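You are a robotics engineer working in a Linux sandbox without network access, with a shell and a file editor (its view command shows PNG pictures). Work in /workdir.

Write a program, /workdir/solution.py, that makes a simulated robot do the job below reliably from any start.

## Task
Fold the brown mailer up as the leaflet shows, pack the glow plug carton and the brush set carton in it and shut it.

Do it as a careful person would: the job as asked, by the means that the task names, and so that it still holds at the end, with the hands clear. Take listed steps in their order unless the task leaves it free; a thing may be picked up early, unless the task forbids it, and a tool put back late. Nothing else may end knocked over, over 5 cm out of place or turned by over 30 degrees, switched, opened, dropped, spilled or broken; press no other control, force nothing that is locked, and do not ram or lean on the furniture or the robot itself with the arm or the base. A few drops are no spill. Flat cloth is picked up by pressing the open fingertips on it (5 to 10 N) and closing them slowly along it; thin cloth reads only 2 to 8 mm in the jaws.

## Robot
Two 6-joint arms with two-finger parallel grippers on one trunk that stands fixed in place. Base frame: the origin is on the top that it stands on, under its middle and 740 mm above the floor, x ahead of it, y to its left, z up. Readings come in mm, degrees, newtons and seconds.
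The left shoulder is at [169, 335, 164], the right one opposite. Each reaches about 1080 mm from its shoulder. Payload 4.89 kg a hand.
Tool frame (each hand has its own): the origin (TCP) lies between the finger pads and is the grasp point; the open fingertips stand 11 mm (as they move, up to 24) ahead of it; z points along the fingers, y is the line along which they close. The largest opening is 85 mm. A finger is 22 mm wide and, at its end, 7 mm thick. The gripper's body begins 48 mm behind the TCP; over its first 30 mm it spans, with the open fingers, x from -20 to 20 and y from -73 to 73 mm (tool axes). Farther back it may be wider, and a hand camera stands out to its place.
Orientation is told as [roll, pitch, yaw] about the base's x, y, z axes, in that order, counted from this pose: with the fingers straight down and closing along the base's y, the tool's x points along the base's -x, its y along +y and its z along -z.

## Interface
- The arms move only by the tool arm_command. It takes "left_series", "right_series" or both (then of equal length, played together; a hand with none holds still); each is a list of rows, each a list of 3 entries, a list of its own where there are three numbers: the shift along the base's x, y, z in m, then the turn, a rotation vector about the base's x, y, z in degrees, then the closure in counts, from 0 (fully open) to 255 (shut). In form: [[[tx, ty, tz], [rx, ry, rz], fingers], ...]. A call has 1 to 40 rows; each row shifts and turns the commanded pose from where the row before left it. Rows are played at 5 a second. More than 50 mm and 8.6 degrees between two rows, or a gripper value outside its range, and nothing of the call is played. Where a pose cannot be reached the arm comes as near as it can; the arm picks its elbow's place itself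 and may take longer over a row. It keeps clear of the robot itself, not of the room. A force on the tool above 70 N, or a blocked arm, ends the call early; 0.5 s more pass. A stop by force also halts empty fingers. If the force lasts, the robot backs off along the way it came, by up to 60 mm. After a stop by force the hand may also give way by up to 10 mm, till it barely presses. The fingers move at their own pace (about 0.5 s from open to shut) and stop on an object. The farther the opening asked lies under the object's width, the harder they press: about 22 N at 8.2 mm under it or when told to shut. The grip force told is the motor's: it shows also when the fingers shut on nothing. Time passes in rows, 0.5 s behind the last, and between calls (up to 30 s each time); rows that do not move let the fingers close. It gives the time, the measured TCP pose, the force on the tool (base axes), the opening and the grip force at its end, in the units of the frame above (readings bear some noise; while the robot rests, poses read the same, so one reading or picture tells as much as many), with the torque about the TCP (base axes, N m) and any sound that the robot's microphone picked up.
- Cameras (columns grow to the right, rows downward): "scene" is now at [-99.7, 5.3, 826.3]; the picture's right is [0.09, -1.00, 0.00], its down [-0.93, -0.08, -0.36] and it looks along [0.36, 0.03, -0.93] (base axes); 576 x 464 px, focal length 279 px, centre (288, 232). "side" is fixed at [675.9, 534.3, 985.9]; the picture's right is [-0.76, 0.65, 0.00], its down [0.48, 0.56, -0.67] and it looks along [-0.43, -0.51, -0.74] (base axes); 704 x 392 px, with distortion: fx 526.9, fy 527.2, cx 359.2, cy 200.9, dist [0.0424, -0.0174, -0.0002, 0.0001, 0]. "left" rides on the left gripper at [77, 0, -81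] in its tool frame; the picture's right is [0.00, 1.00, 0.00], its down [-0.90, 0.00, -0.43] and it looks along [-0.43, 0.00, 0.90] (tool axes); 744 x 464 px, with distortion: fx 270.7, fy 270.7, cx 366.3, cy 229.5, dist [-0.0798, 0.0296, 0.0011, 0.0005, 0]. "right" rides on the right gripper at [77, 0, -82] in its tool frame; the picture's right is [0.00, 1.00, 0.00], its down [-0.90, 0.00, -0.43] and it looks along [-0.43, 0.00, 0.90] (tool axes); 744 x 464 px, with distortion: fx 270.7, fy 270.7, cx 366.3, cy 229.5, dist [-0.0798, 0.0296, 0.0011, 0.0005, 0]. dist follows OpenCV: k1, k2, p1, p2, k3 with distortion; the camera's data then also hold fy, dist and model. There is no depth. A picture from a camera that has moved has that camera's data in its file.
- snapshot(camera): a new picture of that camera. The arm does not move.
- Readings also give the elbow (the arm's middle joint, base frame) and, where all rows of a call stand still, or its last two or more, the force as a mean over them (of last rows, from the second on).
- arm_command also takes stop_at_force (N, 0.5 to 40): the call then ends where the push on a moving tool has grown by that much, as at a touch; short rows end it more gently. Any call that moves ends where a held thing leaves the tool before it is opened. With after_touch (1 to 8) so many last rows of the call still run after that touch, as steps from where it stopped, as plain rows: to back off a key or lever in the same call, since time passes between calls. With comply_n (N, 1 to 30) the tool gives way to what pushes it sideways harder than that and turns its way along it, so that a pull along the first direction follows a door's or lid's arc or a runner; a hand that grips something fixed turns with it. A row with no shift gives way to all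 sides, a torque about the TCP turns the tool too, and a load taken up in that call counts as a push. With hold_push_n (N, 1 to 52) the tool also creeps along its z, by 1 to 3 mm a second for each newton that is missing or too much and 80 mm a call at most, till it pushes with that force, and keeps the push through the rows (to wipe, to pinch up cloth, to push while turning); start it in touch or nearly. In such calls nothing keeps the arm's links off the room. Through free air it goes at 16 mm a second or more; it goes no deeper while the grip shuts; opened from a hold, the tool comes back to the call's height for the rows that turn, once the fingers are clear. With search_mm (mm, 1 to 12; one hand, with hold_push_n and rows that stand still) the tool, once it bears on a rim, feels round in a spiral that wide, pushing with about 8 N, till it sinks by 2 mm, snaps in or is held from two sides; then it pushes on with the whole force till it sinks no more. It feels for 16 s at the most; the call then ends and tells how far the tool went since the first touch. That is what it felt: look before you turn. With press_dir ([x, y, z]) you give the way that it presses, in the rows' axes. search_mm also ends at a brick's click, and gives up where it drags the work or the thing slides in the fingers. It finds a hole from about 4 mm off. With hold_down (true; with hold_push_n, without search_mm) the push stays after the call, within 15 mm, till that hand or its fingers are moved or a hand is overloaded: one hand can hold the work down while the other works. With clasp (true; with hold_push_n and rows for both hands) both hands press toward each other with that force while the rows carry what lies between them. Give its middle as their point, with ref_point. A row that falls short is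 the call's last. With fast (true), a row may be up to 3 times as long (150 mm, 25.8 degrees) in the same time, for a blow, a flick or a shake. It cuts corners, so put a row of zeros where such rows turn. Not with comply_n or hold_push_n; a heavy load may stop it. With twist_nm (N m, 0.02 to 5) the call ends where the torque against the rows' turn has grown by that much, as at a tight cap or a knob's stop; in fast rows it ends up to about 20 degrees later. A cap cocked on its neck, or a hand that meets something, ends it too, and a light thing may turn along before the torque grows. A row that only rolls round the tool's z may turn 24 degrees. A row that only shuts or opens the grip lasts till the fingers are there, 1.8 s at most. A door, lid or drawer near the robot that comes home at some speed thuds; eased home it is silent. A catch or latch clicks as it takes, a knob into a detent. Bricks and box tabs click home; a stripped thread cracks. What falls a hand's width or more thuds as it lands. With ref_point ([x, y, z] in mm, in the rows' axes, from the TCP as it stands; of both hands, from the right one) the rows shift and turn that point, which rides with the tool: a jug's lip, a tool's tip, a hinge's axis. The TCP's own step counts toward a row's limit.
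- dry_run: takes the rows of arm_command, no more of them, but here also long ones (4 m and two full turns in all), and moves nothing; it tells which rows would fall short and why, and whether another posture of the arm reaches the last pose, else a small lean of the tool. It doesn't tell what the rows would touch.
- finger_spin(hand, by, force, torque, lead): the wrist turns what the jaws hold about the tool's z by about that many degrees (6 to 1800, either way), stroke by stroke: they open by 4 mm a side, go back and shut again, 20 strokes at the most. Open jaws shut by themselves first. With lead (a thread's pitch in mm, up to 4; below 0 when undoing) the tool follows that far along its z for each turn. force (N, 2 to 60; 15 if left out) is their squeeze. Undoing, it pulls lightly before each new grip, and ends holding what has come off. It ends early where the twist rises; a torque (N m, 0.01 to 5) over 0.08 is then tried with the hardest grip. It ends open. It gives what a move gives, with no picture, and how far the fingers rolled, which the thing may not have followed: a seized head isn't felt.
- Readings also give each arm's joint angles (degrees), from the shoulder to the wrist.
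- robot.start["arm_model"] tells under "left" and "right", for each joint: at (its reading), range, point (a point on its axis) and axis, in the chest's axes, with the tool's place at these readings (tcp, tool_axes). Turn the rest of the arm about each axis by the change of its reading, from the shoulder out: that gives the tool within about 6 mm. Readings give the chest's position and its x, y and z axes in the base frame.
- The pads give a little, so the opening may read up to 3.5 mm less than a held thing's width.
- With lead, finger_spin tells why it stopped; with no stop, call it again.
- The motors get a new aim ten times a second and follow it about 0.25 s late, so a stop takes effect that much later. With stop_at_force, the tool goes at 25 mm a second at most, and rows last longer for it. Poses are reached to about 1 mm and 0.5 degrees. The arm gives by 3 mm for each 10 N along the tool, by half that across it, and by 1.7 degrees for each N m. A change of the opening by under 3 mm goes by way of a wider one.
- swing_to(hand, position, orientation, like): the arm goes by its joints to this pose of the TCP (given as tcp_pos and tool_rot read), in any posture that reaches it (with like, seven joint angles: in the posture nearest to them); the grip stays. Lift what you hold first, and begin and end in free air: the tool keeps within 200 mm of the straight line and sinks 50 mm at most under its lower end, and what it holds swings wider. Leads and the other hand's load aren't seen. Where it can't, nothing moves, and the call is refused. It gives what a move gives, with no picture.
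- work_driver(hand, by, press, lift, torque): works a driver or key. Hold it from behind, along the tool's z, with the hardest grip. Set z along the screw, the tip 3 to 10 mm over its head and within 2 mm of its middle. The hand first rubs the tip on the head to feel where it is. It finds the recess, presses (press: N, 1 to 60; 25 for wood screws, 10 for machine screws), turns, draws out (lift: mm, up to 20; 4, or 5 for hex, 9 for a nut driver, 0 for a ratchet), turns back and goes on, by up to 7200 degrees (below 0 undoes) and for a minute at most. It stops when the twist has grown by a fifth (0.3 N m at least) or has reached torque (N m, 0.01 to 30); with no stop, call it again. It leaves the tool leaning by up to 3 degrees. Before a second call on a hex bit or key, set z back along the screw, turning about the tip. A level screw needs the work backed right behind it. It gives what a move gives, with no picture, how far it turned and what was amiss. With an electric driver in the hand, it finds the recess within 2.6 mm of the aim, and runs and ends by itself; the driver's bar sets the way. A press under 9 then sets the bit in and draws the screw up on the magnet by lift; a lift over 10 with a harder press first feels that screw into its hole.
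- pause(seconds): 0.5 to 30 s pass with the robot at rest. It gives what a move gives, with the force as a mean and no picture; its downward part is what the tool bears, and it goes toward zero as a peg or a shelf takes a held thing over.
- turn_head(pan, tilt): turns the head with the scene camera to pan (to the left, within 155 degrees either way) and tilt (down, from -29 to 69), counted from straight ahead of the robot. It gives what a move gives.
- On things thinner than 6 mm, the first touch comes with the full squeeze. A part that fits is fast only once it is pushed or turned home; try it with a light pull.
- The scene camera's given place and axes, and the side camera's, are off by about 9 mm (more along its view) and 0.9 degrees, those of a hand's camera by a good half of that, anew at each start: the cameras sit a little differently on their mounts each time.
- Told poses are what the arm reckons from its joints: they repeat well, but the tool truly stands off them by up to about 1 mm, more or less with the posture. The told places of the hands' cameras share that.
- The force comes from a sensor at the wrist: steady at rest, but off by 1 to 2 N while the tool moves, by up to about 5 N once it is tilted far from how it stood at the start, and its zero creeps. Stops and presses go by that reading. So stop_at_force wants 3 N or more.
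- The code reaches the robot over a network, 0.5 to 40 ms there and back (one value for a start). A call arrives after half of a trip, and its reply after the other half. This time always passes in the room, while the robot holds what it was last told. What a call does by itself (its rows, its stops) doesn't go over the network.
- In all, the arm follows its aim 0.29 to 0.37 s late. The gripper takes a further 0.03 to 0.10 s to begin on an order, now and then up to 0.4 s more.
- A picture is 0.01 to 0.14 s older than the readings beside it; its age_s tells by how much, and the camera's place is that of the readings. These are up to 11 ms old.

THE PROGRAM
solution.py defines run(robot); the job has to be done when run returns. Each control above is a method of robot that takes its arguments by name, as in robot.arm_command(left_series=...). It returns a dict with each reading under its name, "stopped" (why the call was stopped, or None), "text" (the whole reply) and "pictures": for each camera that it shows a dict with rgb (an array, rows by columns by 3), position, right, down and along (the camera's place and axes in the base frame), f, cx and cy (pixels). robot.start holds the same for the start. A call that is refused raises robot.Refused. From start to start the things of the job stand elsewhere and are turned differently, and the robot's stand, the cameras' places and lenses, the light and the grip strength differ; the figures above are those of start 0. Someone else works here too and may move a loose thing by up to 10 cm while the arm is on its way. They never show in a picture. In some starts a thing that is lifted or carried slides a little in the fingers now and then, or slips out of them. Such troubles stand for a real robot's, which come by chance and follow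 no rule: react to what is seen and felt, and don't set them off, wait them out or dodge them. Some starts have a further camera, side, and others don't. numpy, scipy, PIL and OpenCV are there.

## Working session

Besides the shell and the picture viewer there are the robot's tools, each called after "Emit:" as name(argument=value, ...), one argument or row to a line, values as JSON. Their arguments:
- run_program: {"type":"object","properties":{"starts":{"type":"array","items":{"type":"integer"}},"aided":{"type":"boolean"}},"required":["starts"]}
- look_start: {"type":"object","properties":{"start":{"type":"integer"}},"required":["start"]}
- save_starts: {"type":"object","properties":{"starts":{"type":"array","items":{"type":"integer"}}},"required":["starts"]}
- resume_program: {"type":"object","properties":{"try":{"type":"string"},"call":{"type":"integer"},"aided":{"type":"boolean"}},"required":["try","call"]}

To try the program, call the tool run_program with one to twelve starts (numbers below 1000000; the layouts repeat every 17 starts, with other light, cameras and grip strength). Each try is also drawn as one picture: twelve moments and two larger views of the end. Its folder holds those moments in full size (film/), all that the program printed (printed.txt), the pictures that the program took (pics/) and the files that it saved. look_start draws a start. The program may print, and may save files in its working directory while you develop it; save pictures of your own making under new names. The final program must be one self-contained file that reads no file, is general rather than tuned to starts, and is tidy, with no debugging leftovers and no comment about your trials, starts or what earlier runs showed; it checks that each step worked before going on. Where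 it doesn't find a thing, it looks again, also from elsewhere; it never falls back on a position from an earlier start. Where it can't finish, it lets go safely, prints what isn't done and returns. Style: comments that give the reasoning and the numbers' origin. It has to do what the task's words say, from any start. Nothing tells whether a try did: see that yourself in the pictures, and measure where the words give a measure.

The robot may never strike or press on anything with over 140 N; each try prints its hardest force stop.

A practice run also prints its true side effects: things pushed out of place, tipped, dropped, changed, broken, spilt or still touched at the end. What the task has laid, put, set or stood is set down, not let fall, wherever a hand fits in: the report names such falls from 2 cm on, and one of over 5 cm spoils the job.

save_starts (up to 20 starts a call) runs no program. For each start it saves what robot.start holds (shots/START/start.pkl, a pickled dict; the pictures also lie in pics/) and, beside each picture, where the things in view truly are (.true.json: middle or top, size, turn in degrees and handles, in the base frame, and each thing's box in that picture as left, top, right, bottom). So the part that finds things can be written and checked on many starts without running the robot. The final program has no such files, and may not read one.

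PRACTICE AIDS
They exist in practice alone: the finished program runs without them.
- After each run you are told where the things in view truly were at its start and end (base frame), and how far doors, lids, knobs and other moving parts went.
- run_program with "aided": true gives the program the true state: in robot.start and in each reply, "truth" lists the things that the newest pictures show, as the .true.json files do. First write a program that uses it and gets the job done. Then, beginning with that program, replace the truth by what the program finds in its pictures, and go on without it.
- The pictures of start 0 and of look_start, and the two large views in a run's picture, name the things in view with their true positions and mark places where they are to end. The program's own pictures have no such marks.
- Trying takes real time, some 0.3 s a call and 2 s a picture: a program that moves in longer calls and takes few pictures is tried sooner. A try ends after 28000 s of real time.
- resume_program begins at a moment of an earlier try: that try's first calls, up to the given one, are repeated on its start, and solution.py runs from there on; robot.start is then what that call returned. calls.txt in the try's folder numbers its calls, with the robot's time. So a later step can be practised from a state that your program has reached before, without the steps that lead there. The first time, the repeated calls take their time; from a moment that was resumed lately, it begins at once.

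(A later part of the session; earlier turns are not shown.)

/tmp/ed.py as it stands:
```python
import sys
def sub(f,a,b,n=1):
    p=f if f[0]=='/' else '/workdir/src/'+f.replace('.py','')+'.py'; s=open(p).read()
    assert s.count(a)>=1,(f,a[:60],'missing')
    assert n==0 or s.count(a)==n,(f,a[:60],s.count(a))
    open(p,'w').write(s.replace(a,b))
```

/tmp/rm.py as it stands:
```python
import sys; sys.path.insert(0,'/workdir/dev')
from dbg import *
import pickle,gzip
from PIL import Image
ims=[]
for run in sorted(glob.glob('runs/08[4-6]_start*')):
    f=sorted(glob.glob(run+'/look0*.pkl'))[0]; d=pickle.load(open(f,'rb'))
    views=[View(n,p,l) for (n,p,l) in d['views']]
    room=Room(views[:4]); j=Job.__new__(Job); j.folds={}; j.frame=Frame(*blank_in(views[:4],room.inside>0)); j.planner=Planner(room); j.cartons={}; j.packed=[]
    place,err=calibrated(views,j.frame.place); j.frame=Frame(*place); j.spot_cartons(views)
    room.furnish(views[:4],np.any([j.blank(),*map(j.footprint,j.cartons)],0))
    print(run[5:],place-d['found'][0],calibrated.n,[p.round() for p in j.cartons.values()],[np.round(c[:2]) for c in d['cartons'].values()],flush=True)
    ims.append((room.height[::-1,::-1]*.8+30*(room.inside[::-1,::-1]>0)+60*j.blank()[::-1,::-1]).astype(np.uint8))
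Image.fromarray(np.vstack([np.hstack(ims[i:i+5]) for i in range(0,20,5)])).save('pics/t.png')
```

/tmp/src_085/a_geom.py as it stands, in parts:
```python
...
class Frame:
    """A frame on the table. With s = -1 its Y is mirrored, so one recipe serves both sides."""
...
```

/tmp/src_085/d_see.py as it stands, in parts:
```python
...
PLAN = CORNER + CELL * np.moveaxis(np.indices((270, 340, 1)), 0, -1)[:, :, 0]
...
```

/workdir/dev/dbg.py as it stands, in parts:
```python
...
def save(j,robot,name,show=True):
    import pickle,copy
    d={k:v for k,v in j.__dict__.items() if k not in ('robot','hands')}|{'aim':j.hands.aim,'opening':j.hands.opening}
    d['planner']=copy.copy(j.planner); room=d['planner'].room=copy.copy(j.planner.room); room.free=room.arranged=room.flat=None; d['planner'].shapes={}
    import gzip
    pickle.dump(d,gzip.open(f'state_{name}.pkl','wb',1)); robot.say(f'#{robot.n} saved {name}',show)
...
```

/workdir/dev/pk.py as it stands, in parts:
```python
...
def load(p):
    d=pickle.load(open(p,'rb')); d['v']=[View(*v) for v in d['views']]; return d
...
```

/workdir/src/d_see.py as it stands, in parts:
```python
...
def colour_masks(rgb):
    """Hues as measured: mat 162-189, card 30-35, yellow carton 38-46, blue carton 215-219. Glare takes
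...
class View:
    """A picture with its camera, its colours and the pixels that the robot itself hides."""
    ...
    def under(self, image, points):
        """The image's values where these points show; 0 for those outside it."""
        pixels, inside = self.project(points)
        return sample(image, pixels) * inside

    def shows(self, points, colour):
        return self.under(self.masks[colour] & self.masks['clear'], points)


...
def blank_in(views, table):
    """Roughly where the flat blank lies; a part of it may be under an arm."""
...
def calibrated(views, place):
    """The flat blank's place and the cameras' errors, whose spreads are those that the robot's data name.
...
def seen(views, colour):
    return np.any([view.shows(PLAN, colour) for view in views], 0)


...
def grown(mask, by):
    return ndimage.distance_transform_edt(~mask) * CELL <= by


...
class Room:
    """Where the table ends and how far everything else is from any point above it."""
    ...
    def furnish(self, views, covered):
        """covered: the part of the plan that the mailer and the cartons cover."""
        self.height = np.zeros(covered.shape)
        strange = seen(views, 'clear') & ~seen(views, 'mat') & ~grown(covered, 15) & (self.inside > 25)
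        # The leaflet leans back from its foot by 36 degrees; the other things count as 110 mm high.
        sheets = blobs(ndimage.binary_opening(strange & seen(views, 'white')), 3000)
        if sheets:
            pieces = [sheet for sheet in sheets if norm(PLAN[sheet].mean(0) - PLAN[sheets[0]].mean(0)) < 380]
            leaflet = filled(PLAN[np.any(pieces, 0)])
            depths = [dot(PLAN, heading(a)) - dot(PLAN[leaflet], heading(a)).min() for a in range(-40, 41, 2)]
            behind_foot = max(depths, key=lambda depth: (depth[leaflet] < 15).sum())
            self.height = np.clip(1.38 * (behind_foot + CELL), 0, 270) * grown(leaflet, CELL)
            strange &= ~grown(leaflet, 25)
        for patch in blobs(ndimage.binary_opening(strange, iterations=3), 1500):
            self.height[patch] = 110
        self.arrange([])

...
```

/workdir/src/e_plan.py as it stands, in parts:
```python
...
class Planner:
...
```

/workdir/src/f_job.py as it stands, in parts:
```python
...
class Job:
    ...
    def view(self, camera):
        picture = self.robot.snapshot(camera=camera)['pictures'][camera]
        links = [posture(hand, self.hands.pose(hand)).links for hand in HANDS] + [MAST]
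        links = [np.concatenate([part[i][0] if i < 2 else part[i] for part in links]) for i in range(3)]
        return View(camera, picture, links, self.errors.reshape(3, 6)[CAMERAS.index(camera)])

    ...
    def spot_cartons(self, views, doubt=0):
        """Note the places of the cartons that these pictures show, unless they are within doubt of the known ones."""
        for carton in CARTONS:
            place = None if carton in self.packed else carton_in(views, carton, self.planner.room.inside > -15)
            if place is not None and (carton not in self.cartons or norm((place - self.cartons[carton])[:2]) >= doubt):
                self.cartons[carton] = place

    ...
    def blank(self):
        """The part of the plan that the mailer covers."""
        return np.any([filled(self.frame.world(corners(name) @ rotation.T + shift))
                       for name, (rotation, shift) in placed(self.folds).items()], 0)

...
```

```bash
cd /workdir; sed -n 321,620p src/f_job.py; cat dev/dbg.py | head -120
```

```text
        """It may have slid in the fingers, so the last part goes by touch."""
        hands, hand = self.hands, grasp.hand
        down = carton_grasp(Frame(*spot), carton, grasp.cam, grasp.lean, shut=True)
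        self.travel(hand, raised(down, 30), (0, 130, 275), laden=True)
        self.check_load(hand, carton)
        hands.feel(hand, raised(down, 0.5), 8)
        hands.grip(hand, carton.size[1] + 24)
        hands.move(hand, raised(hands.pose(hand), 45))
        self.cartons[carton] = spot

    def handy(self, carton, suits=lambda grasp: True):
        """Whether upright fingers can pick the carton up, with a grasp that suits."""
        place = self.seek(carton)
        self.arrange(carton)
        grasps, worth = self.planner.grasps(carton, place[None], (0,))
        return any(value >= 10 and suits(grasp) for grasp, value in zip(grasps, worth[:, 0]))

    def park(self, carton):
        """Put a carton out of the mailer's way, where it is easily picked up again."""
        grasp = self.pick(carton, lambda grasp: self.planner.parking(carton, grasp) is not None)
        with self.carrying(carton, grasp):
            self.set_down(carton, grasp, self.planner.parking(carton, grasp))

    def next_parking(self):
        """Park a carton that needs it; False if neither does."""
        for carton in CARTONS:
            if aloofness(self.seek(carton)) < 0 or not self.handy(carton):
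                self.park(carton)
                return True
        self.arrange()
        return False

    # ------------------------------------------------------------ the walls

    def lift_edge(self, panel, needs, then=None, top=80):
        """Press a fingertip's side against the card's edge and take it up by friction."""
        hands, length = self.hands, EDGE[panel]
        hand, f, (y, cam) = self.prepare(Step(needs, None), then)
        first = max(0, slope(panel, self.folds) - 2)

        def at(u, a=first):
            return edge_pose(f, panel, y, cam, u, a)
        outward = at(1).tcp - at(0).tcp
        with self.holding(OTHER[hand], edge_hold(f, panel, y), 35, 5.5 * outward * vec(1, 1, 0)):
            self.travel(hand, raised(at(length + 8), 100))
            free = hands.weigh(hand, raised(at(length + 8), 12))
            hands.move(hand, raised(at(length + 8), 3), step=5)
            if (hands.weigh(hand, at(length + 8), step=1.5) - free)[2] > 4:
                raise Trouble(f'the fingers came down on the {panel} instead of beside it')
            u = length - 1.5
            for _ in range(7):
                push = (hands.weigh(hand, at(u), step=5) - free) @ outward
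                if push > 10:
                    break
                u -= min((12.5 - push) / 2.8, 3)
            else:
                raise Trouble(f'the edge of the {panel} was not felt')
            u += (push - 13) / 2.8
            self.unlifted.discard(panel)
            hands.move(hand, *[at(u - 1.5 * a / top, 0.96 * a) for a in (3, 7, 12, 18, *steps(25, top, 7.5)) if a > first])
            hands.wait(2)
            hands.move(hand, at(length + 8, top - 12), at(length + 20, 48), raised(at(length + 20, 48), 40), step=20)
            self.folds[panel] = 38

    def sweep(self, hand, there, back):
        self.travel(hand, there[0])
        self.hands.move(hand, there[1])
        self.hands.move(hand, *there[2:], step=25)
        self.hands.wait(DWELL)
        self.hands.move(hand, *back, step=30)

    def square_front(self, then):
        hand, f, (holding_cam, cam) = self.prepare(Step(front_needs, None), then)
        with self.holding(OTHER[hand], corner_hold(f, holding_cam), 32):
            self.sweep(hand, *front_sweep(f, cam))
            self.folds.update({'front': STANDING['front'], ('front ear', 1): -32, ('front ear', -1): -32})

    def square_back(self):
        """The tuck is the handle by which lid and back wall are drawn up, till a finger can get behind them."""
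        hands = self.hands
        hand, f, (y, cam) = self.prepare(Step(back_needs, None), Step(side_needs, STANDING))
        with self.holding(OTHER[hand], flap_hold(f, y), 32):
            if self.folds['back'] < 48:
                way = catch_way(f, 'tuck', self.folds, 0, cam)
                r = 24 + 1.5 - self.pinch(hand, way) @ tool_axes(way[-1].cam, way[-1].lean)[:, 2]
                first = self.folds['back'] + 0.6 * self.folds['lid']
                hands.move(hand, *[carry_pose(f, a, cam, r) for a in steps(first, 115, 7.5)])
                hands.wait(3)
                hands.move(hand, *[carry_pose(f, a, cam, r) for a in steps(107, 64, 9)])
                self.release(hand)
                self.folds.update(back=57, lid=0, tuck=STANDING['tuck'])
            self.sweep(hand, *back_sweep(f, cam))
            self.folds.update({'back': STANDING['back'], ('back ear', 1): -34, ('back ear', -1): -34})

    def first_edge(self):
        """The flat blank has no handle yet: it is shoved until one of its two ends can be lifted."""
        edges = [Step(needs, dict(self.folds)) for needs in (front_edge_needs, tuck_edge_needs)]
        for _ in range(5):
            front, tuck = (self.planner.ways(step, self.frame)[0].margin for step in edges)
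            pushes = self.planner.pushes(self.frame, edges)[:5] if max(tuck, front) < ENOUGH else []
            hand, way = next(((hand, way) for hand, way in pushes if self.reach(hand, None, way)), (None, None))
            if not hand:
                break
            print('push', hand, self.frame.local(way[2].tcp), way[3].tcp - way[2].tcp)  # dev
            self.confirm(hand)
            self.hands.move(hand, *way[1:], step=12)
            self.look()
        self.lift_edge(*(('tuck', tuck_edge_needs) if tuck >= min(front, ENOUGH) else ('front', front_edge_needs)))

    def next_wall(self):
        """Do what the front and back walls still lack; False if they stand."""
        front, tuck = slope('front', self.folds), slope('tuck', self.folds)
        if self.folds['back'] >= SQUARE:
            return False
        if max(front, tuck) <= RAISED:
            self.first_edge()
        elif front <= RAISED:
            self.lift_edge('front', front_edge_needs, Step(front_needs, {**self.folds, 'front': 38}))
        elif front < SQUARE and self.folds['back'] < 30:
            self.square_front(Step(tuck_edge_needs if tuck <= RAISED else back_needs, {**self.folds, 'front': 88}))
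        elif tuck <= RAISED:
            self.lift_edge('tuck', tuck_edge_needs, Step(back_needs, {**self.folds, 'tuck': 38}))
        else:
            self.square_back()
        return True

    def persist(self, advance, tries):
        """Go on with a stage until it has nothing left to do, looking after every move."""
        for _ in range(tries):
            self.trying = None
            try:
                if not advance():
                    return
                self.planner.barred = []
            except Trouble as trouble:
                print('Trying again:', trouble)
                self.planner.barred.append(self.trying)
                self.clear_hands()
            self.look()
        raise Trouble('too many attempts failed')

    # ------------------------------------------------------------ the sides

    def next_side(self):
        """Fold a side's ears, wall and wing while the other hand clamps the front wall; False if both are done."""
        hands = self.hands
        # A wing that was folded twice is square enough, unless the pictures show it far off.
        sides = tuple(s for s, count in self.wing_folds.items() if count < 3 and self.folds['wing', s] < (SQUARE, SQUARE, 75)[count])
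        if not sides:
            return False
        hand, f, _ = self.prepare(Step(side_needs, None, sides))
        holder, way = OTHER[hand], clamp_way(f)
        self.travel(holder, way[0])
        self.confirm(holder)
        hands.move(holder, *way[1:], step=25)
        hands.grip(holder, 0)
        self.check_pinch(holder)
        self.holder = holder
        hands.move(holder, clamp_pose(f, 8), clamp_pose(f, -2), step=4)
        if f.s not in self.locked:
            for ear in EARS:
                if self.folds[ear, f.s] < SQUARE:
                    self.sweep(hand, *ear_sweep(f, ear, self.folds[ear, f.s]))
                self.folds[ear, f.s] = 90
            self.roll(hand, f)
            self.folds['back'] = STANDING['back']
        self.sweep(hand, *wing_sweep(f, self.folds['back'], self.folds['wing', f.s]))
        self.folds['wing', f.s] = 86
        self.wing_folds[f.s] += 1
        self.retire(hand)
        self.holder = None
        hands.move(holder, clamp_pose(f, 8), *way[::-1], step=25)
        return True

    def roll(self, hand, f):
        """Roll the side wall over the ears till its two tabs click into the base."""
        hands, holder = self.hands, OTHER[hand]
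        enter, rise, tip, home = roll_way(f)
        hands.move(holder, clamp_pose(f, 8), clamp_pose(f, 8, 0, 8), step=4, swing=2)
        self.travel(hand, enter[0])
        hands.move(hand, *enter[1:], step=20)
        hands.move(holder, clamp_pose(f, 8), clamp_pose(f, -4), step=4, swing=2)
        hands.move(hand, *rise, step=20)
        hands.move(hand, *tip, step=10)
        self.folds.update({(name, f.s): a for name, a in zip(FLAP, (80, 65, 40))})
        hands.heard = ''
        hands.move(hand, *home[:3], step=10, swing=5)
        hands.move(hand, *home[3:], step=1.5)
        for z, step in ((12, 4), (6, 2), (1, 2)):
            hands.move(hand, lock_pose(f, z, 0), step=step)
        print('clicks', hands.heard.count('click'))  # dev
        hands.move(hand, lock_pose(f, 16, 0), lock_pose(f, 16, 30), lock_pose(f, 45, 30, 15), lock_pose(f, 100, 30, 6))
        if hands.heard.count('click') < 2:
            raise Trouble('the side wall did not click home')
        self.folds.update({(name, f.s): 90 for name in FLAP})
        self.locked.add(f.s)

    # ------------------------------------------------------------ packing and shutting

    def open_lid(self):
        """Bend the lid back and the tuck forward, out of the packing hand's way; False if they stand so."""
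        hands = self.hands
        if self.folds['lid'] < -12 and self.folds['tuck'] > 40:
            return False
        hand, f, (y,) = self.prepare(Step(open_needs, None), Step(shut_needs, {**self.folds, **OPEN}))
        with self.holding(OTHER[hand], rim_hold(f), 22):
            self.pinch(hand, catch_way(f, 'tuck', self.folds, y))
            there, back = opening_way(f, self.folds, y)
            hands.move(hand, *there, step=15)
            hands.wait(DWELL)
            hands.move(hand, *back, step=15)
            self.release(hand)
            self.folds.update(OPEN)
        return True

    def next_packing(self):
        """Lay a carton in the box, the larger one first; False if both are in."""
        hands, f = self.hands, self.frame
        carton = next((carton for carton in CARTONS if carton not in self.packed), None)
        if not carton:
            return False
        if (abs(f.local(self.seek(carton))[:2]) < (45, 75)).all():
            self.packed.append(carton)
            del self.cartons[carton]
            return True

        def best_pose(grasp):
            poses = [pack_pose(f, carton, cam) for cam in (90, -90)]
            margins = [self.planner.free_margin(grasp.hand, [pose, raised(pose, 95)], grasp.idle)[0] for pose in poses]
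            return poses[np.argmax(margins)] if max(margins) > 0 else None
        if not self.handy(carton, best_pose):
            self.park(carton)
            return True
        grasp = self.pick(carton, lambda grasp: grasp.lean == 0 and best_pose(grasp))
        hand, pose = grasp.hand, best_pose(grasp)
        over, loose = raised(pose, 90), carton.size[1] + 7
        with self.carrying(carton, grasp):
            self.travel(hand, over._replace(tcp=over.tcp - 45 * f.axes[:, 0]), (over.tcp[2], 275), laden=True)
            self.check_load(hand, carton)
            self.confirm(hand)
            hands.move(hand, over, raised(pose, 45), step=20)
            # Down till the carton lies on something or the knuckles meet the walls, 12 mm short of the floor.
            hands.feel(hand, raised(pose, CARD), 5)
            self.check_load(hand, carton)
        hands.grip(hand, loose)
        hands.move(hand, over._replace(w=loose), step=20)
        if not in_box(self.view(hand), f, carton):
            raise Trouble(f'the {carton.name} is not seen in the box')
        print('in box', in_box.share)  # dev
        self.packed.append(carton)
        return True

    def shut_lid(self):
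        """Guide the tuck in behind the front wall and press the lid home; False if it stays shut."""
        hands = self.hands
        if self.folds['lid'] + self.folds['back'] >= 173:
            return False
        hand, f, _ = self.prepare(Step(shut_needs, None))
        guiding, pressing = shutting_way(f, self.folds)
        with self.holding(OTHER[hand], rim_hold(f), 22):
            self.travel(hand, guiding[0])
            hands.move(hand, *guiding[1:], step=10)
            if hands.width(hand) > guiding[-1].w + 5:
                self.folds.update(lid=30, tuck=65)
                raise Trouble('the tuck got stuck between the fingers')
            hands.move(hand, *pressing, step=10)
            hands.wait(DWELL)
            hands.move(hand, raised(pressing[-1], 45), step=8)
            self.folds.update(back=90, lid=90, tuck=90)
        return True


def run(robot):
    job = Job(robot)
    stages = [('clearing the cartons out of the way', job.next_parking, 7),
              ('raising the front and back walls', job.next_wall, 14),
              ('folding the sides', job.next_side, 10),
              ('opening the lid', job.open_lid, 4),
              ('packing the cartons', job.next_packing, 8),
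              ('shutting the lid', job.shut_lid, 5)]
    try:
        job.survey()
        while stages:
            job.persist(*stages[0][1:])
            stages.pop(0)
        print('The mailer is folded, packed and shut.')
    except (Trouble, robot.Refused) as trouble:
        job.clear_hands()
        print(f'Stopped because {trouble}. Not done: {", ".join(stage[0] for stage in stages)}.')
"""development harness: loads src/*.py into one namespace and adds logging / truth"""
import glob,re,time
for _f in sorted(glob.glob('/workdir/src/*.py')): exec(compile(open(_f).read(),_f,'exec'))
np.set_printoptions(precision=1,suppress=True,linewidth=200)
TN={'front wall':'front','back wall':'back','lid':'lid','tuck flap':'tuck'}
for _n,_s in (('left',1),('right',-1)):
    for _a,_b in (('front ear','front ear'),('back ear','back ear'),('lid wing','wing'),('outer wall','outer'),('wall top','top'),('inner wall','inner')): TN[_n+' '+_a]=(_b,_s)
def short(n): return n if isinstance(n,str) else ''.join(w[0] for w in n[0].split())+'+-'[n[1]<0]
def extra(text): return ' | '.join(l for l in text.split('\n') if not l.startswith(('time','left_','right_','chest','head pan','left joint','right joint','truth','stops so')))[:170]
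class Spy:
    def __init__(s,robot):
        s.robot=robot; s.start=robot.start; s.Refused=robot.Refused; s.n=0; s.log=open('log.txt','w'); s.truth={}; s.f=Frame(0,0,0); s.folds={}; s.take(robot.start); s.show=False; s.hands=None
    def take(s,r):
        s.new={}
        for t in r.get('truth',[]) or []:
            n=t['name'].replace('brown mailer ',''); s.truth[n]=t
            if n in TN: s.folds[TN[n]]=s.new[TN[n]]=t['now']
            if n=='brown mailer': s.f=Frame(*t['centre'][:2],t['yaw']+90); s.new['pose']=t
    def say(s,line,show=False):
        print(line,file=s.log,flush=True)
        if show or s.show: __import__('builtins').print(line[:200])
    def arm_command(s,**kw):
        r=s.robot.arm_command(**kw); s.n+=1; ex=extra(r['text']).replace('; the commanded pose is now the measured one','')
        for h in HANDS:
            if h+'_series' in kw:
                H=Hands.__new__(Hands); H.reading=r; H.opening={h:0}; F=s.f.side(1)
                s.say(f"#{s.n} {r['time']:.0f}s {h[0]}{len(kw[h+'_series'])} tip{F.local(H.fingertips(h))} F{H.force(h)@F.axes} w{H.width(h)} oF{H.force(OTHER[h])@F.axes} el{r[h+'_joint angles'][3]:.0f} j7 {r[h+'_joint angles'][6]:.0f} {ex}",bool(ex) and 'left the tool' not in ex and 'as much as was asked' not in ex)
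        return r
    def snapshot(s,camera):
        r=s.robot.snapshot(camera=camera); s.n+=1; s.take(r); t=s.new.pop('pose',None)
        s.say(f"#{s.n} {camera} "+' '.join(f'{short(k)}={v:.0f}' for k,v in s.new.items() if abs(v)>1.5)+(f" at{t['centre']} {t['yaw']+90:.0f} tilt{t['tilt']}" if t else ''),s.loud)
        return r
    loud=False; busy=False
    def keep(s,views,folds,frame,found,stats):
        import pickle
        cart={k:(*t['centre'],t['yaw']) for k,t in s.truth.items() if 'carton' in k and 'goal' not in k}
        pickle.dump(dict(views=[(v.name,v.picture,v.links) for v in views],errors=[v.error for v in views],folds=dict(s.folds),place=s.f.place,belief=(dict(folds),frame.place),cartons=cart,found=found),open(f'look{s.n:03d}.pkl','wb'))
        if not found: return s.say(f'#{s.n} LOST {stats}',True)
        p,fo=found
        if not s.truth: s.f=Frame(*p)
        s.say(f"#{s.n} look "+' '.join(f"{short(k)}={v:.0f}"+(f"/{s.folds[k]:.0f}" if abs(s.folds.get(k,v)-v)>3 else '') for k,v in fo.items() if abs(v)>6 or abs(s.folds.get(k,0))>6)+f' at{p.round()} err{s.f.local(p*(1,1,0))[:2]} {wrap(p[2]-s.f.angle):.1f}',s.chatty)
    chatty=False
    def __getattr__(s,name):
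        def call(**kw):
            r=getattr(s.robot,name)(**kw); s.n+=1; s.say(f"#{s.n} {name} "+(r["text"][-150:] if "would fall" in r["text"] else "ok") if name=="dry_run" else f"#{s.n} {name} {kw}"); return r
        return call

def quiet(robot):
    import builtins
    globals()['print']=lambda *a,**k: builtins.print(*a,**k) if 'file' in k or robot.busy else robot.say(' '.join(map(str,a)),str(a[0]).startswith(('Trying again','TROUBLE','Stopped','The mailer')))

def rows_of(last,path):
    rows=[]
    for pose in path:
        change = tool_axes(pose.cam, pose.lean) @ tool_axes(last.cam, last.lean).T
        rows.append([((pose.tcp - last.tcp) / 1000).tolist(), Rotation.from_matrix(change).as_rotvec(degrees=True).tolist(), int(round(255 * (1 - pose.w / 85.2)))])
        last=pose
    return rows

def save(j,robot,name,show=True):
    import pickle,copy
    d={k:v for k,v in j.__dict__.items() if k not in ('robot','hands')}|{'aim':j.hands.aim,'opening':j.hands.opening}
    d['planner']=copy.copy(j.planner); room=d['planner'].room=copy.copy(j.planner.room); room.free=room.arranged=room.flat=None; d['planner'].shapes={}
    import gzip
    pickle.dump(d,gzip.open(f'state_{name}.pkl','wb',1)); robot.say(f'#{robot.n} saved {name}',show)
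def restore_plain(x):
    g=globals()
    if isinstance(x,dict):
        d={restore_plain(k):restore_plain(v) for k,v in x.items() if k!='@'}
        if '@' not in x: return d
        o=g[x['@']].__new__(g[x['@']]); o.__dict__.update(d); return o
    if type(x) is tuple and x and isinstance(x[0],str) and x[0].startswith('@'): return g[x[1]] if x[0]=='@f' else g[x[0][1:]](*x[1:])
    if type(x) in (list,tuple): return type(x)(restore_plain(v) for v in x)
    return x
def restore(j,path):
    import pickle,gzip
    try: d=pickle.load(gzip.open(path,'rb'))
    except OSError: d=pickle.load(open(path,'rb'))
    d=restore_plain(d); j.hands.aim=d.pop('aim'); j.hands.opening=d.pop('opening'); j.__dict__.update(d); j.planner.room.arranged=None; j.arrange()

def dev_run(robot,state=None,first=0,n0=0):
    """the program's own run(), logged; with state: from that saved state and stage on"""
    robot=Spy(robot); quiet(robot); robot.n=n0; t0=time.time()
    look,persist,survey=Job.look,Job.persist,Job.survey
    def look2(j): look(j); save(j,robot,robot.n,False)
    count=[0]
    def persist2(j,advance,tries):
        count[0]+=1
        if count[0]>first: persist(j,advance,tries); robot.say(f'#{robot.n} {advance.__name__} done {time.time()-t0:.0f}s',advance.__name__ in ('next_wall','next_side','shut_lid'))
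    def survey2(j):
        if state: restore(j,state)
        else: survey(j); save(j,robot,robot.n,False)
    Job.look,Job.persist,Job.survey=look2,persist2,survey2
    run(robot)
```

```bash
cd /workdir; cat > /tmp/w.py <<'E'
import sys; sys.path.insert(0,'/workdir/dev')
from dbg import *
import pickle
from PIL import Image
rows=[]
for run in sys.argv[1:]:
    f=sorted(glob.glob('runs/'+run+'/look0*.pkl'))[0]; d=pickle.load(open(f,'rb'))
    row=[]
    for (n,p,l) in d['views'][1:4]:
        rgb=np.array(p['rgb'],np.uint8); m=colour_masks(rgb)
        hsv = cv2.cvtColor(cv2.GaussianBlur(rgb, (0, 0), 0.8).astype(np.float32) / 255, cv2.COLOR_RGB2HSV)
        o=rgb.copy(); 
        o[m['mat']&(hsv[...,1]<=0.14)]=(255,0,0)
        o[m['mat']&(hsv[...,1]>0.14)&(hsv[...,0]>190)]=(255,0,255)
        row.append(cv2.resize(o,(560,350)))
        lo=m['mat']&(hsv[...,1]<=0.14)
        if lo.sum()>300: print(run,n,lo.sum(),np.percentile(hsv[...,0][lo],[10,50,90]),'mat',np.percentile(hsv[...,0][m['mat']&~lo],[10,50,90]),np.percentile(hsv[...,1][m['mat']&~lo],[10,50,90]).round(2)*100)
    rows.append(np.hstack(row))
Image.fromarray(np.vstack(rows)).save('pics/t.png')
E
python3 /tmp/w.py 085_start26 085_start27 086_start111 086_start105
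```

```text
085_start26 scene 1262 [166.2 180.  188.6] mat [180.  184.6 190.9] [22. 32. 39.]
085_start26 left 2705 [160. 180. 192.] mat [177.9 181.9 186.5] [22. 32. 36.]
085_start26 right 960 [150.  161.5 186. ] mat [172.5 177.1 181.7] [23. 29. 33.]
085_start27 scene 679 [150.  167.1 194.1] mat [174. 180. 184.] [22. 33. 37.]
085_start27 left 2715 [158.6 180.  192. ] mat [175.7 180.  186.5] [22. 33. 36.]
085_start27 right 3660 [165. 180. 192.] mat [178.  182.1 186. ] [25. 33. 37.]
086_start111 scene 812 [161.5 180.  195. ] mat [185.2 187.6 190.8] [26. 37. 41.]
086_start111 left 1464 [165.  189.7 197.1] mat [184.8 187.2 191.4] [25. 36. 40.]
086_start111 right 1887 [168.  190.  197.1] mat [185.3 187.9 190.6] [27. 35. 39.]
086_start105 scene 897 [152.  170.  191.5] mat [174.5 178.1 182.4] [20. 30. 36.]
086_start105 left 2715 [148.2 152.  165. ] mat [157.9 166.7 175.2] [19. 26. 30.]
086_start105 right 1240 [150. 160. 180.] mat [166.3 173.7 180. ] [22. 28. 33.]
```

View /workdir/pics/t.png

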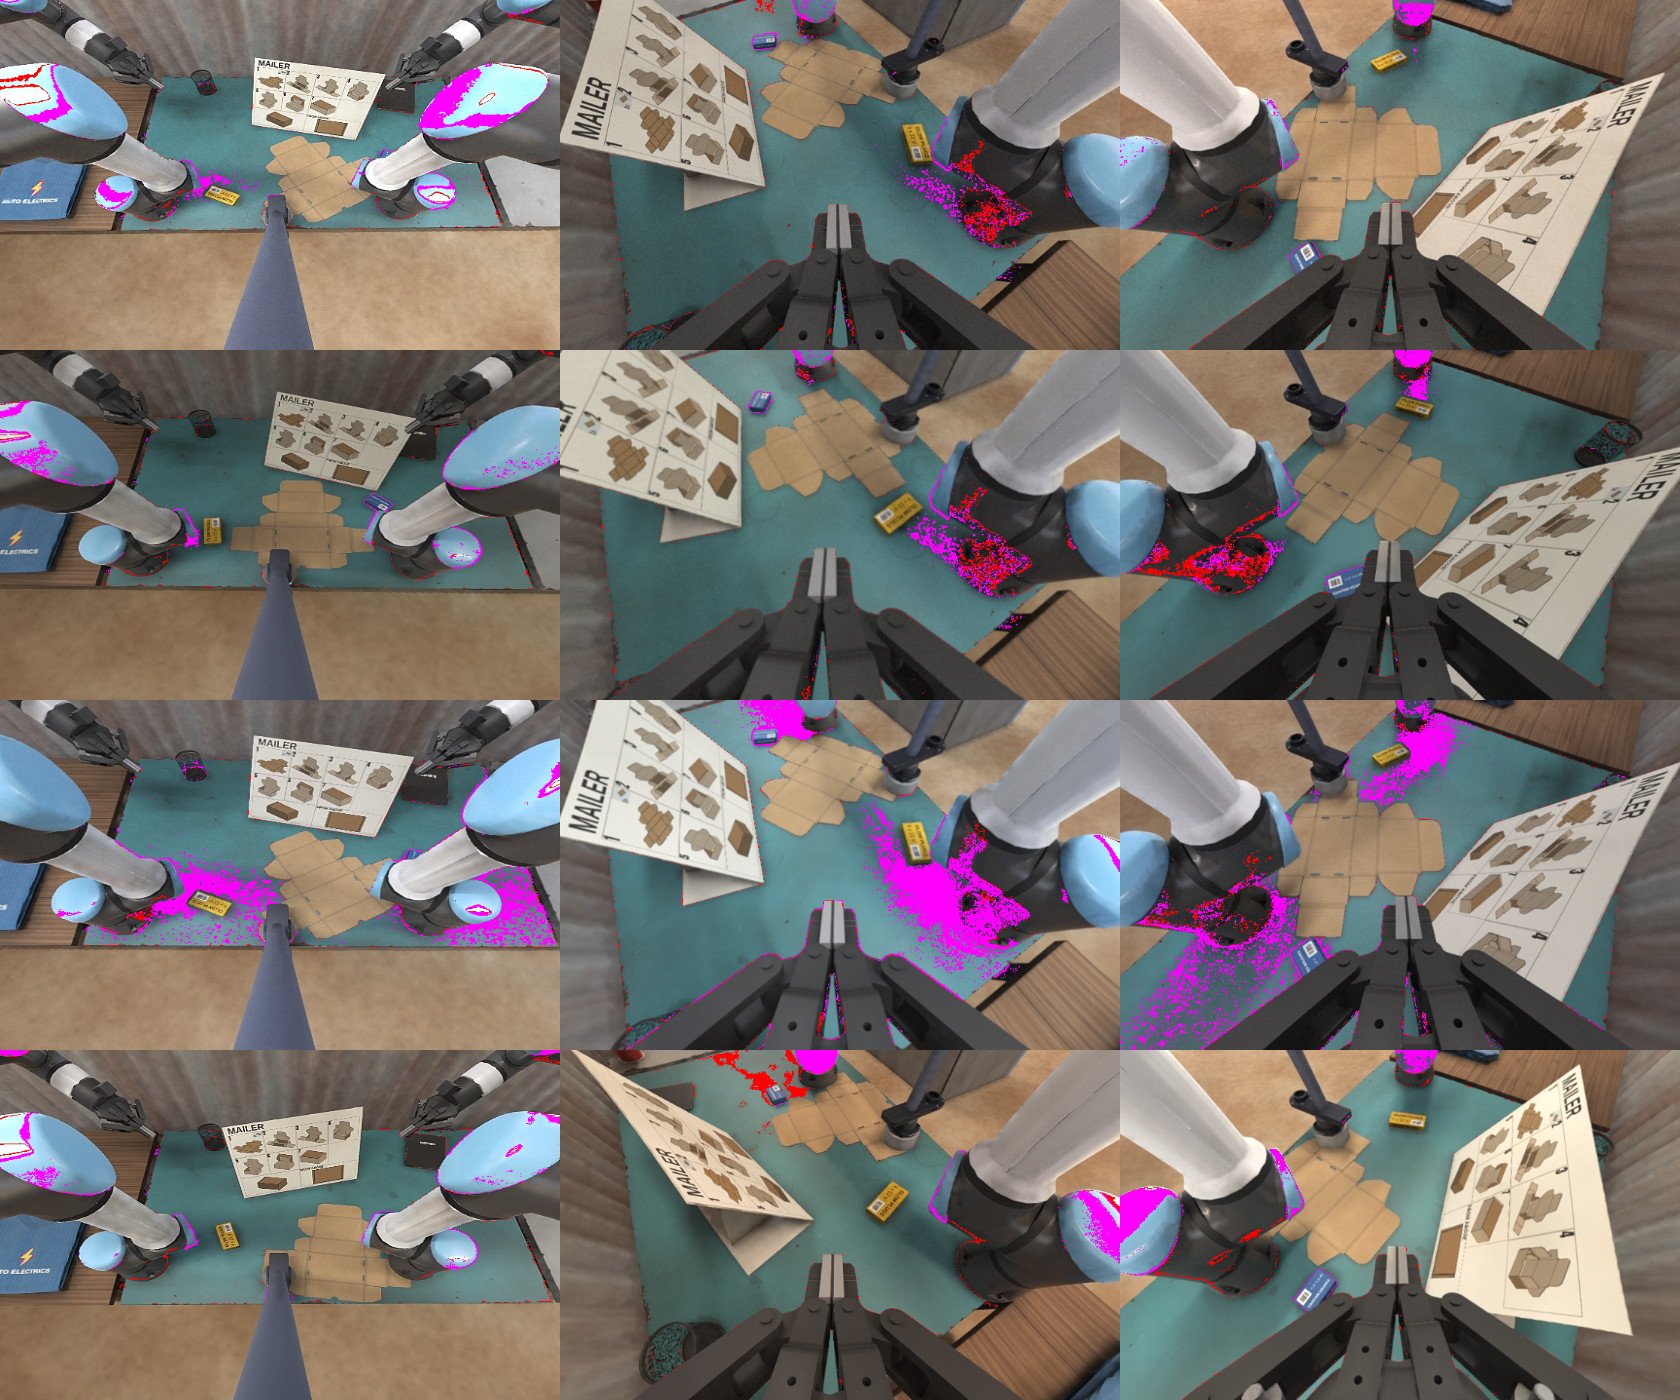

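```bash
cd /workdir; cat > /tmp/w2.py <<'E'
import sys; sys.path.insert(0,'/workdir/dev')
from dbg import *
import pickle
from PIL import Image
rows=[]
for run in sys.argv[1:]:
    f=sorted(glob.glob('runs/'+run+'/look0*.pkl'))[0]; d=pickle.load(open(f,'rb'))
    views=[View(n,p,l) for (n,p,l) in d['views']]
    room=Room(views[:4]); j=Job.__new__(Job); j.folds={}; j.frame=Frame(*blank_in(views[:4],room.inside>0)); j.planner=Planner(room); j.cartons={}; j.packed=[]
    place,err=calibrated(views,j.frame.place); j.frame=Frame(*place); j.spot_cartons(views)
    room.furnish(views[:4],np.any([j.blank(),*map(j.footprint,j.cartons)],0))
    row=[]
    for v in views[:4]:
        row.append(np.stack([v.shows(PLAN,'white')*255,v.shows(PLAN,'mat')*255,v.under(v.masks['clear'],PLAN)*80],-1))
    h=room.height*.8+30*(room.inside>0)+60*j.blank()
    row.append(np.stack([h,h+60*room.mat,h],-1).clip(0,255))
    rows.append(np.hstack([r[::-1,::-1] for r in row]).astype(np.uint8))
Image.fromarray(np.vstack(rows)).save('pics/t.png')
E
python3 /tmp/w2.py 085_start26 085_start27 086_start111 086_start105
```

```text
(no output)
```

View /workdir/pics/t.png

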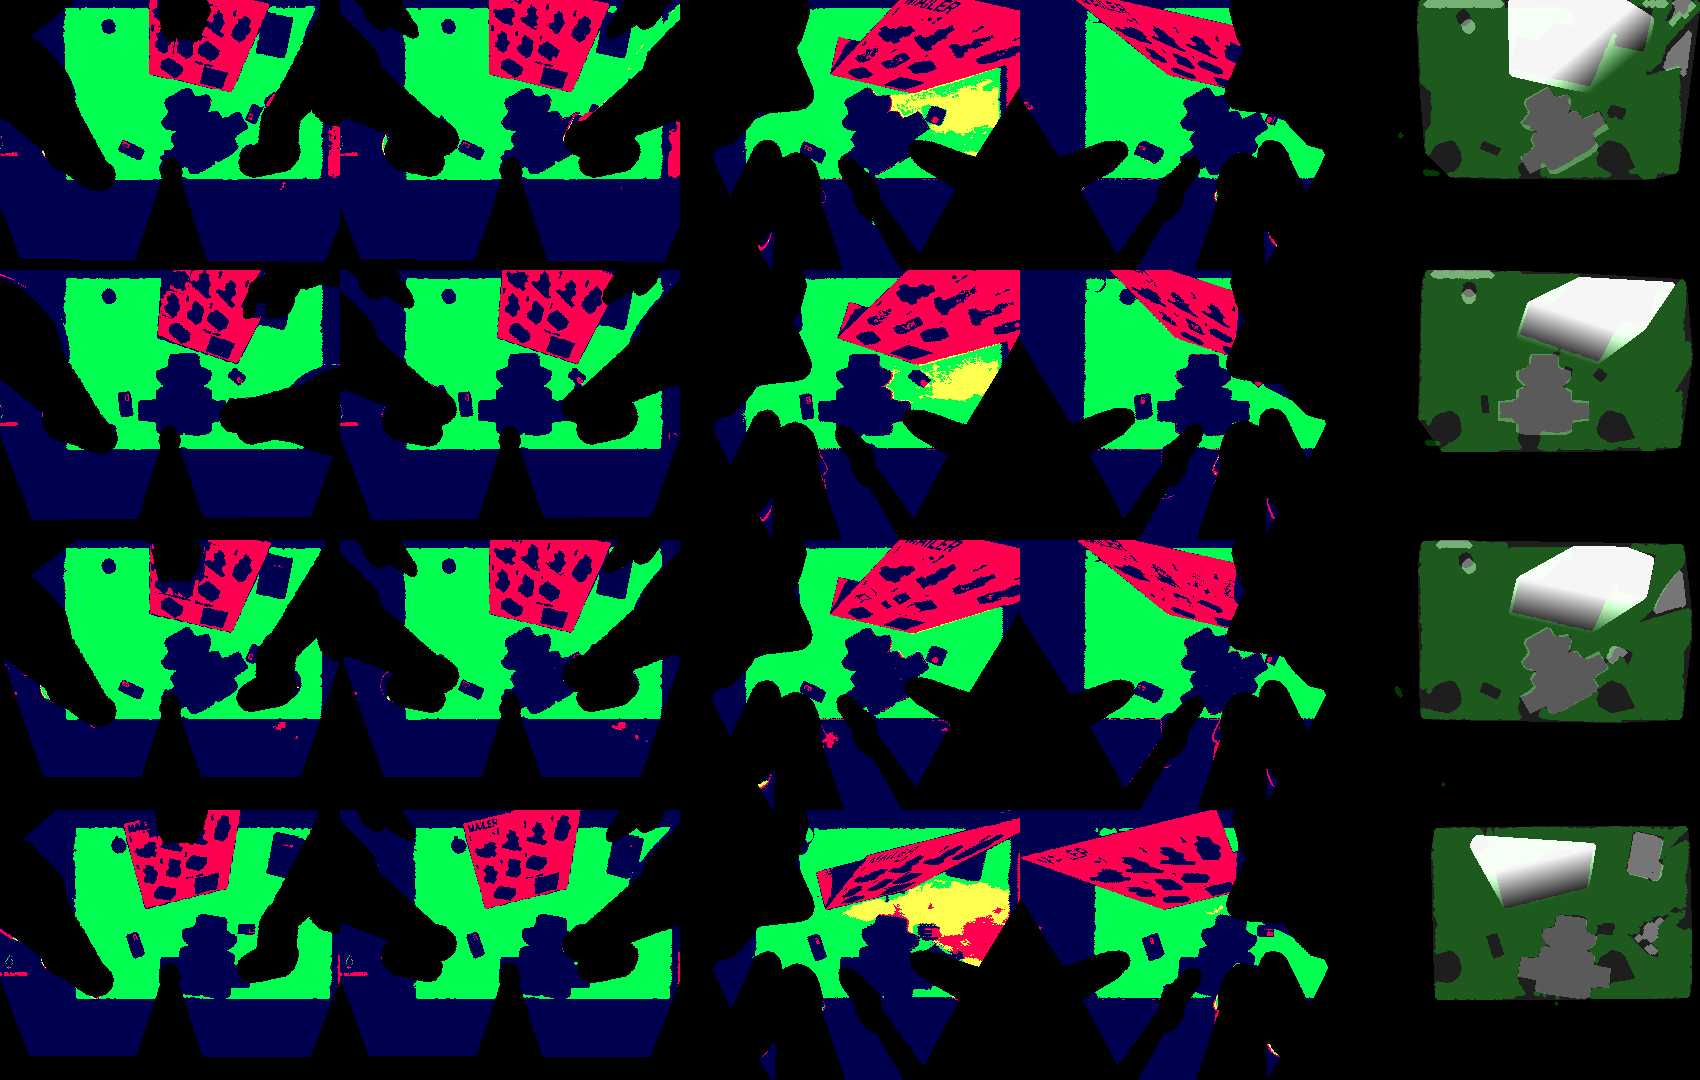

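```bash
cd /workdir; cat > /tmp/e.py <<'E'
import sys; sys.path.insert(0,'/tmp')
from ed import sub
sub('d_see',"""        strange = seen(views, 'clear') & ~seen(views, 'mat') & ~grown(covered, 15) & (self.inside > 25)
""","""        # To the hands' cameras, which look at a low angle, glare on the mat is as white as the leaflet.
        white = seen([view for view in views if view.name == 'scene'], 'white')
        dull = np.any([view.shows(PLAN, 'clear') & ~view.shows(PLAN, 'white') for view in views], 0)
        strange = (white | dull) & ~seen(views, 'mat') & ~grown(covered, 15) & (self.inside > 25)
""")
sub('d_see',"strange & seen(views, 'white')","strange & white")
E
python3 /tmp/e.py; python3 - <<'E'
import glob,json
for s in range(17):
    for f in sorted(glob.glob(f'/workdir/shots/{s}/pics/*scene*.true.json'))[:1]:
        t=json.load(open(f)); t=t if isinstance(t,list) else t.get('things',t)
        print(s,[(x['name'],x.get('centre',x.get('top')),x.get('yaw')) for x in t if 'leaf' in x['name']])
E
time python3 /tmp/rm.py
```

```text
0 []
1 []
2 [('leaflet', [510.0, -193.0, 133.0], -88.0)]
3 [('leaflet', [495.0, -60.0, 133.0], -76.0)]
4 []
5 []
6 []
7 [('leaflet', [495.0, 74.0, 133.0], -109.0)]
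8 []
9 [('leaflet', [521.0, -126.0, 133.0], -103.0)]
10 [('leaflet', [531.0, -168.0, 133.0], -108.0)]
11 []
12 [('leaflet', [571.0, 148.0, 133.0], -87.0)]
13 []
14 [('leaflet', [519.0, -133.0, 133.0], -99.0)]
15 []
16 []
084_start20 [-0. -0.  0.] 1014 [array([170., 165.,  16.]), array([ 249., -381.,   89.])] [array([168., 168.]), array([ 247., -380.])]
084_start21 [ 0. -0.  0.] 1222 [array([  19., -256.,  -80.]), array([ 98., 272., -18.])] [array([  21., -252.]), array([ 99., 272.])]
084_start22 [-0.  0. -0.] 1182 [array([ 106., -302.,  -62.]), array([205., 430.,  93.])] [array([  99., -287.]), array([205., 428.])]
084_start29 [0. 0. 0.] 1280 [array([293., 312.,  52.]), array([  21., -225.,  -38.])] [array([295., 311.]), array([  22., -226.])]
085_start23 [-0. -0. -0.] 1260 [array([ 261., -335.,   43.]), array([228., 300.,  50.])] [array([ 267., -333.]), array([226., 299.])]
085_start24 [-0.  0. -0.] 1082 [array([291., 397.,  51.]), array([ 188., -170.,  -38.])] [array([291., 394.]), array([ 188., -170.])]
085_start25 [ 0. -0. -0.] 1249 [array([ 251., -423.,   -8.]), array([132., 275.,  46.])] [array([ 247., -419.]), array([132., 274.])]
085_start26 [-0.  0. -0.] 1178 [array([ 97., 189.,  64.]), array([ 271., -416.,  -26.])] [array([ 95., 190.]), array([ 271., -415.])]
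085_start27 [ 0.  0. -0.] 1302 [array([174., 216.,   5.]), array([ 308., -329.,   51.])] [array([173., 218.]), array([ 308., -332.])]
085_start28 [-0. -0.  0.] 1102 [array([ 167., -329.,    7.]), array([175., 302., -62.])] [array([ 169., -330.]), array([178., 301.])]
085_start30 [-0. -0. -0.] 1271 [array([ 112., -273.,   50.]), array([162., 278.,  -5.])] [array([ 112., -272.]), array([166., 279.])]
085_start31 [-0. -0.  0.] 1130 [array([139., 260.,  61.]), array([ 289., -409.,   57.])] [array([140., 260.]), array([ 289., -406.])]
086_start102 [-0. -0. -0.] 1126 [array([ 172., -323.,  -69.]), array([103., 298.,  43.])] []
086_start105 [ 0.1 -0.3  0.1] 953 [array([171., 166.,  19.]), array([ 247., -380.,  -92.])] []
086_start108 [ 0. -0.  0.] 1285 [array([ 267., -334.,   43.]), array([226., 300.,  47.])] []
086_start111 [-0.  0. -0.] 1181 [array([ 97., 190.,  64.])] []
086_start114 [ 0. -0.  0.] 1327 [array([294., 309.,  52.]), array([  21., -226.,  -37.])] []
086_start115 [-0. -0. -0.] 1279 [array([ 112., -272.,   49.]), array([169., 280.,  -5.])] []
086_start117 [ 0.  0. -0.] 1259 [array([ 268., -332.,  -66.]), array([ 73., 291., -99.])] []
086_start118 [-0. -0.  0.] 1113 [array([ 164., -328.,  -78.]), array([293., 323.,  87.])] []
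real	2m25.706s
user	1m45.166s
sys	0m5.742s
```

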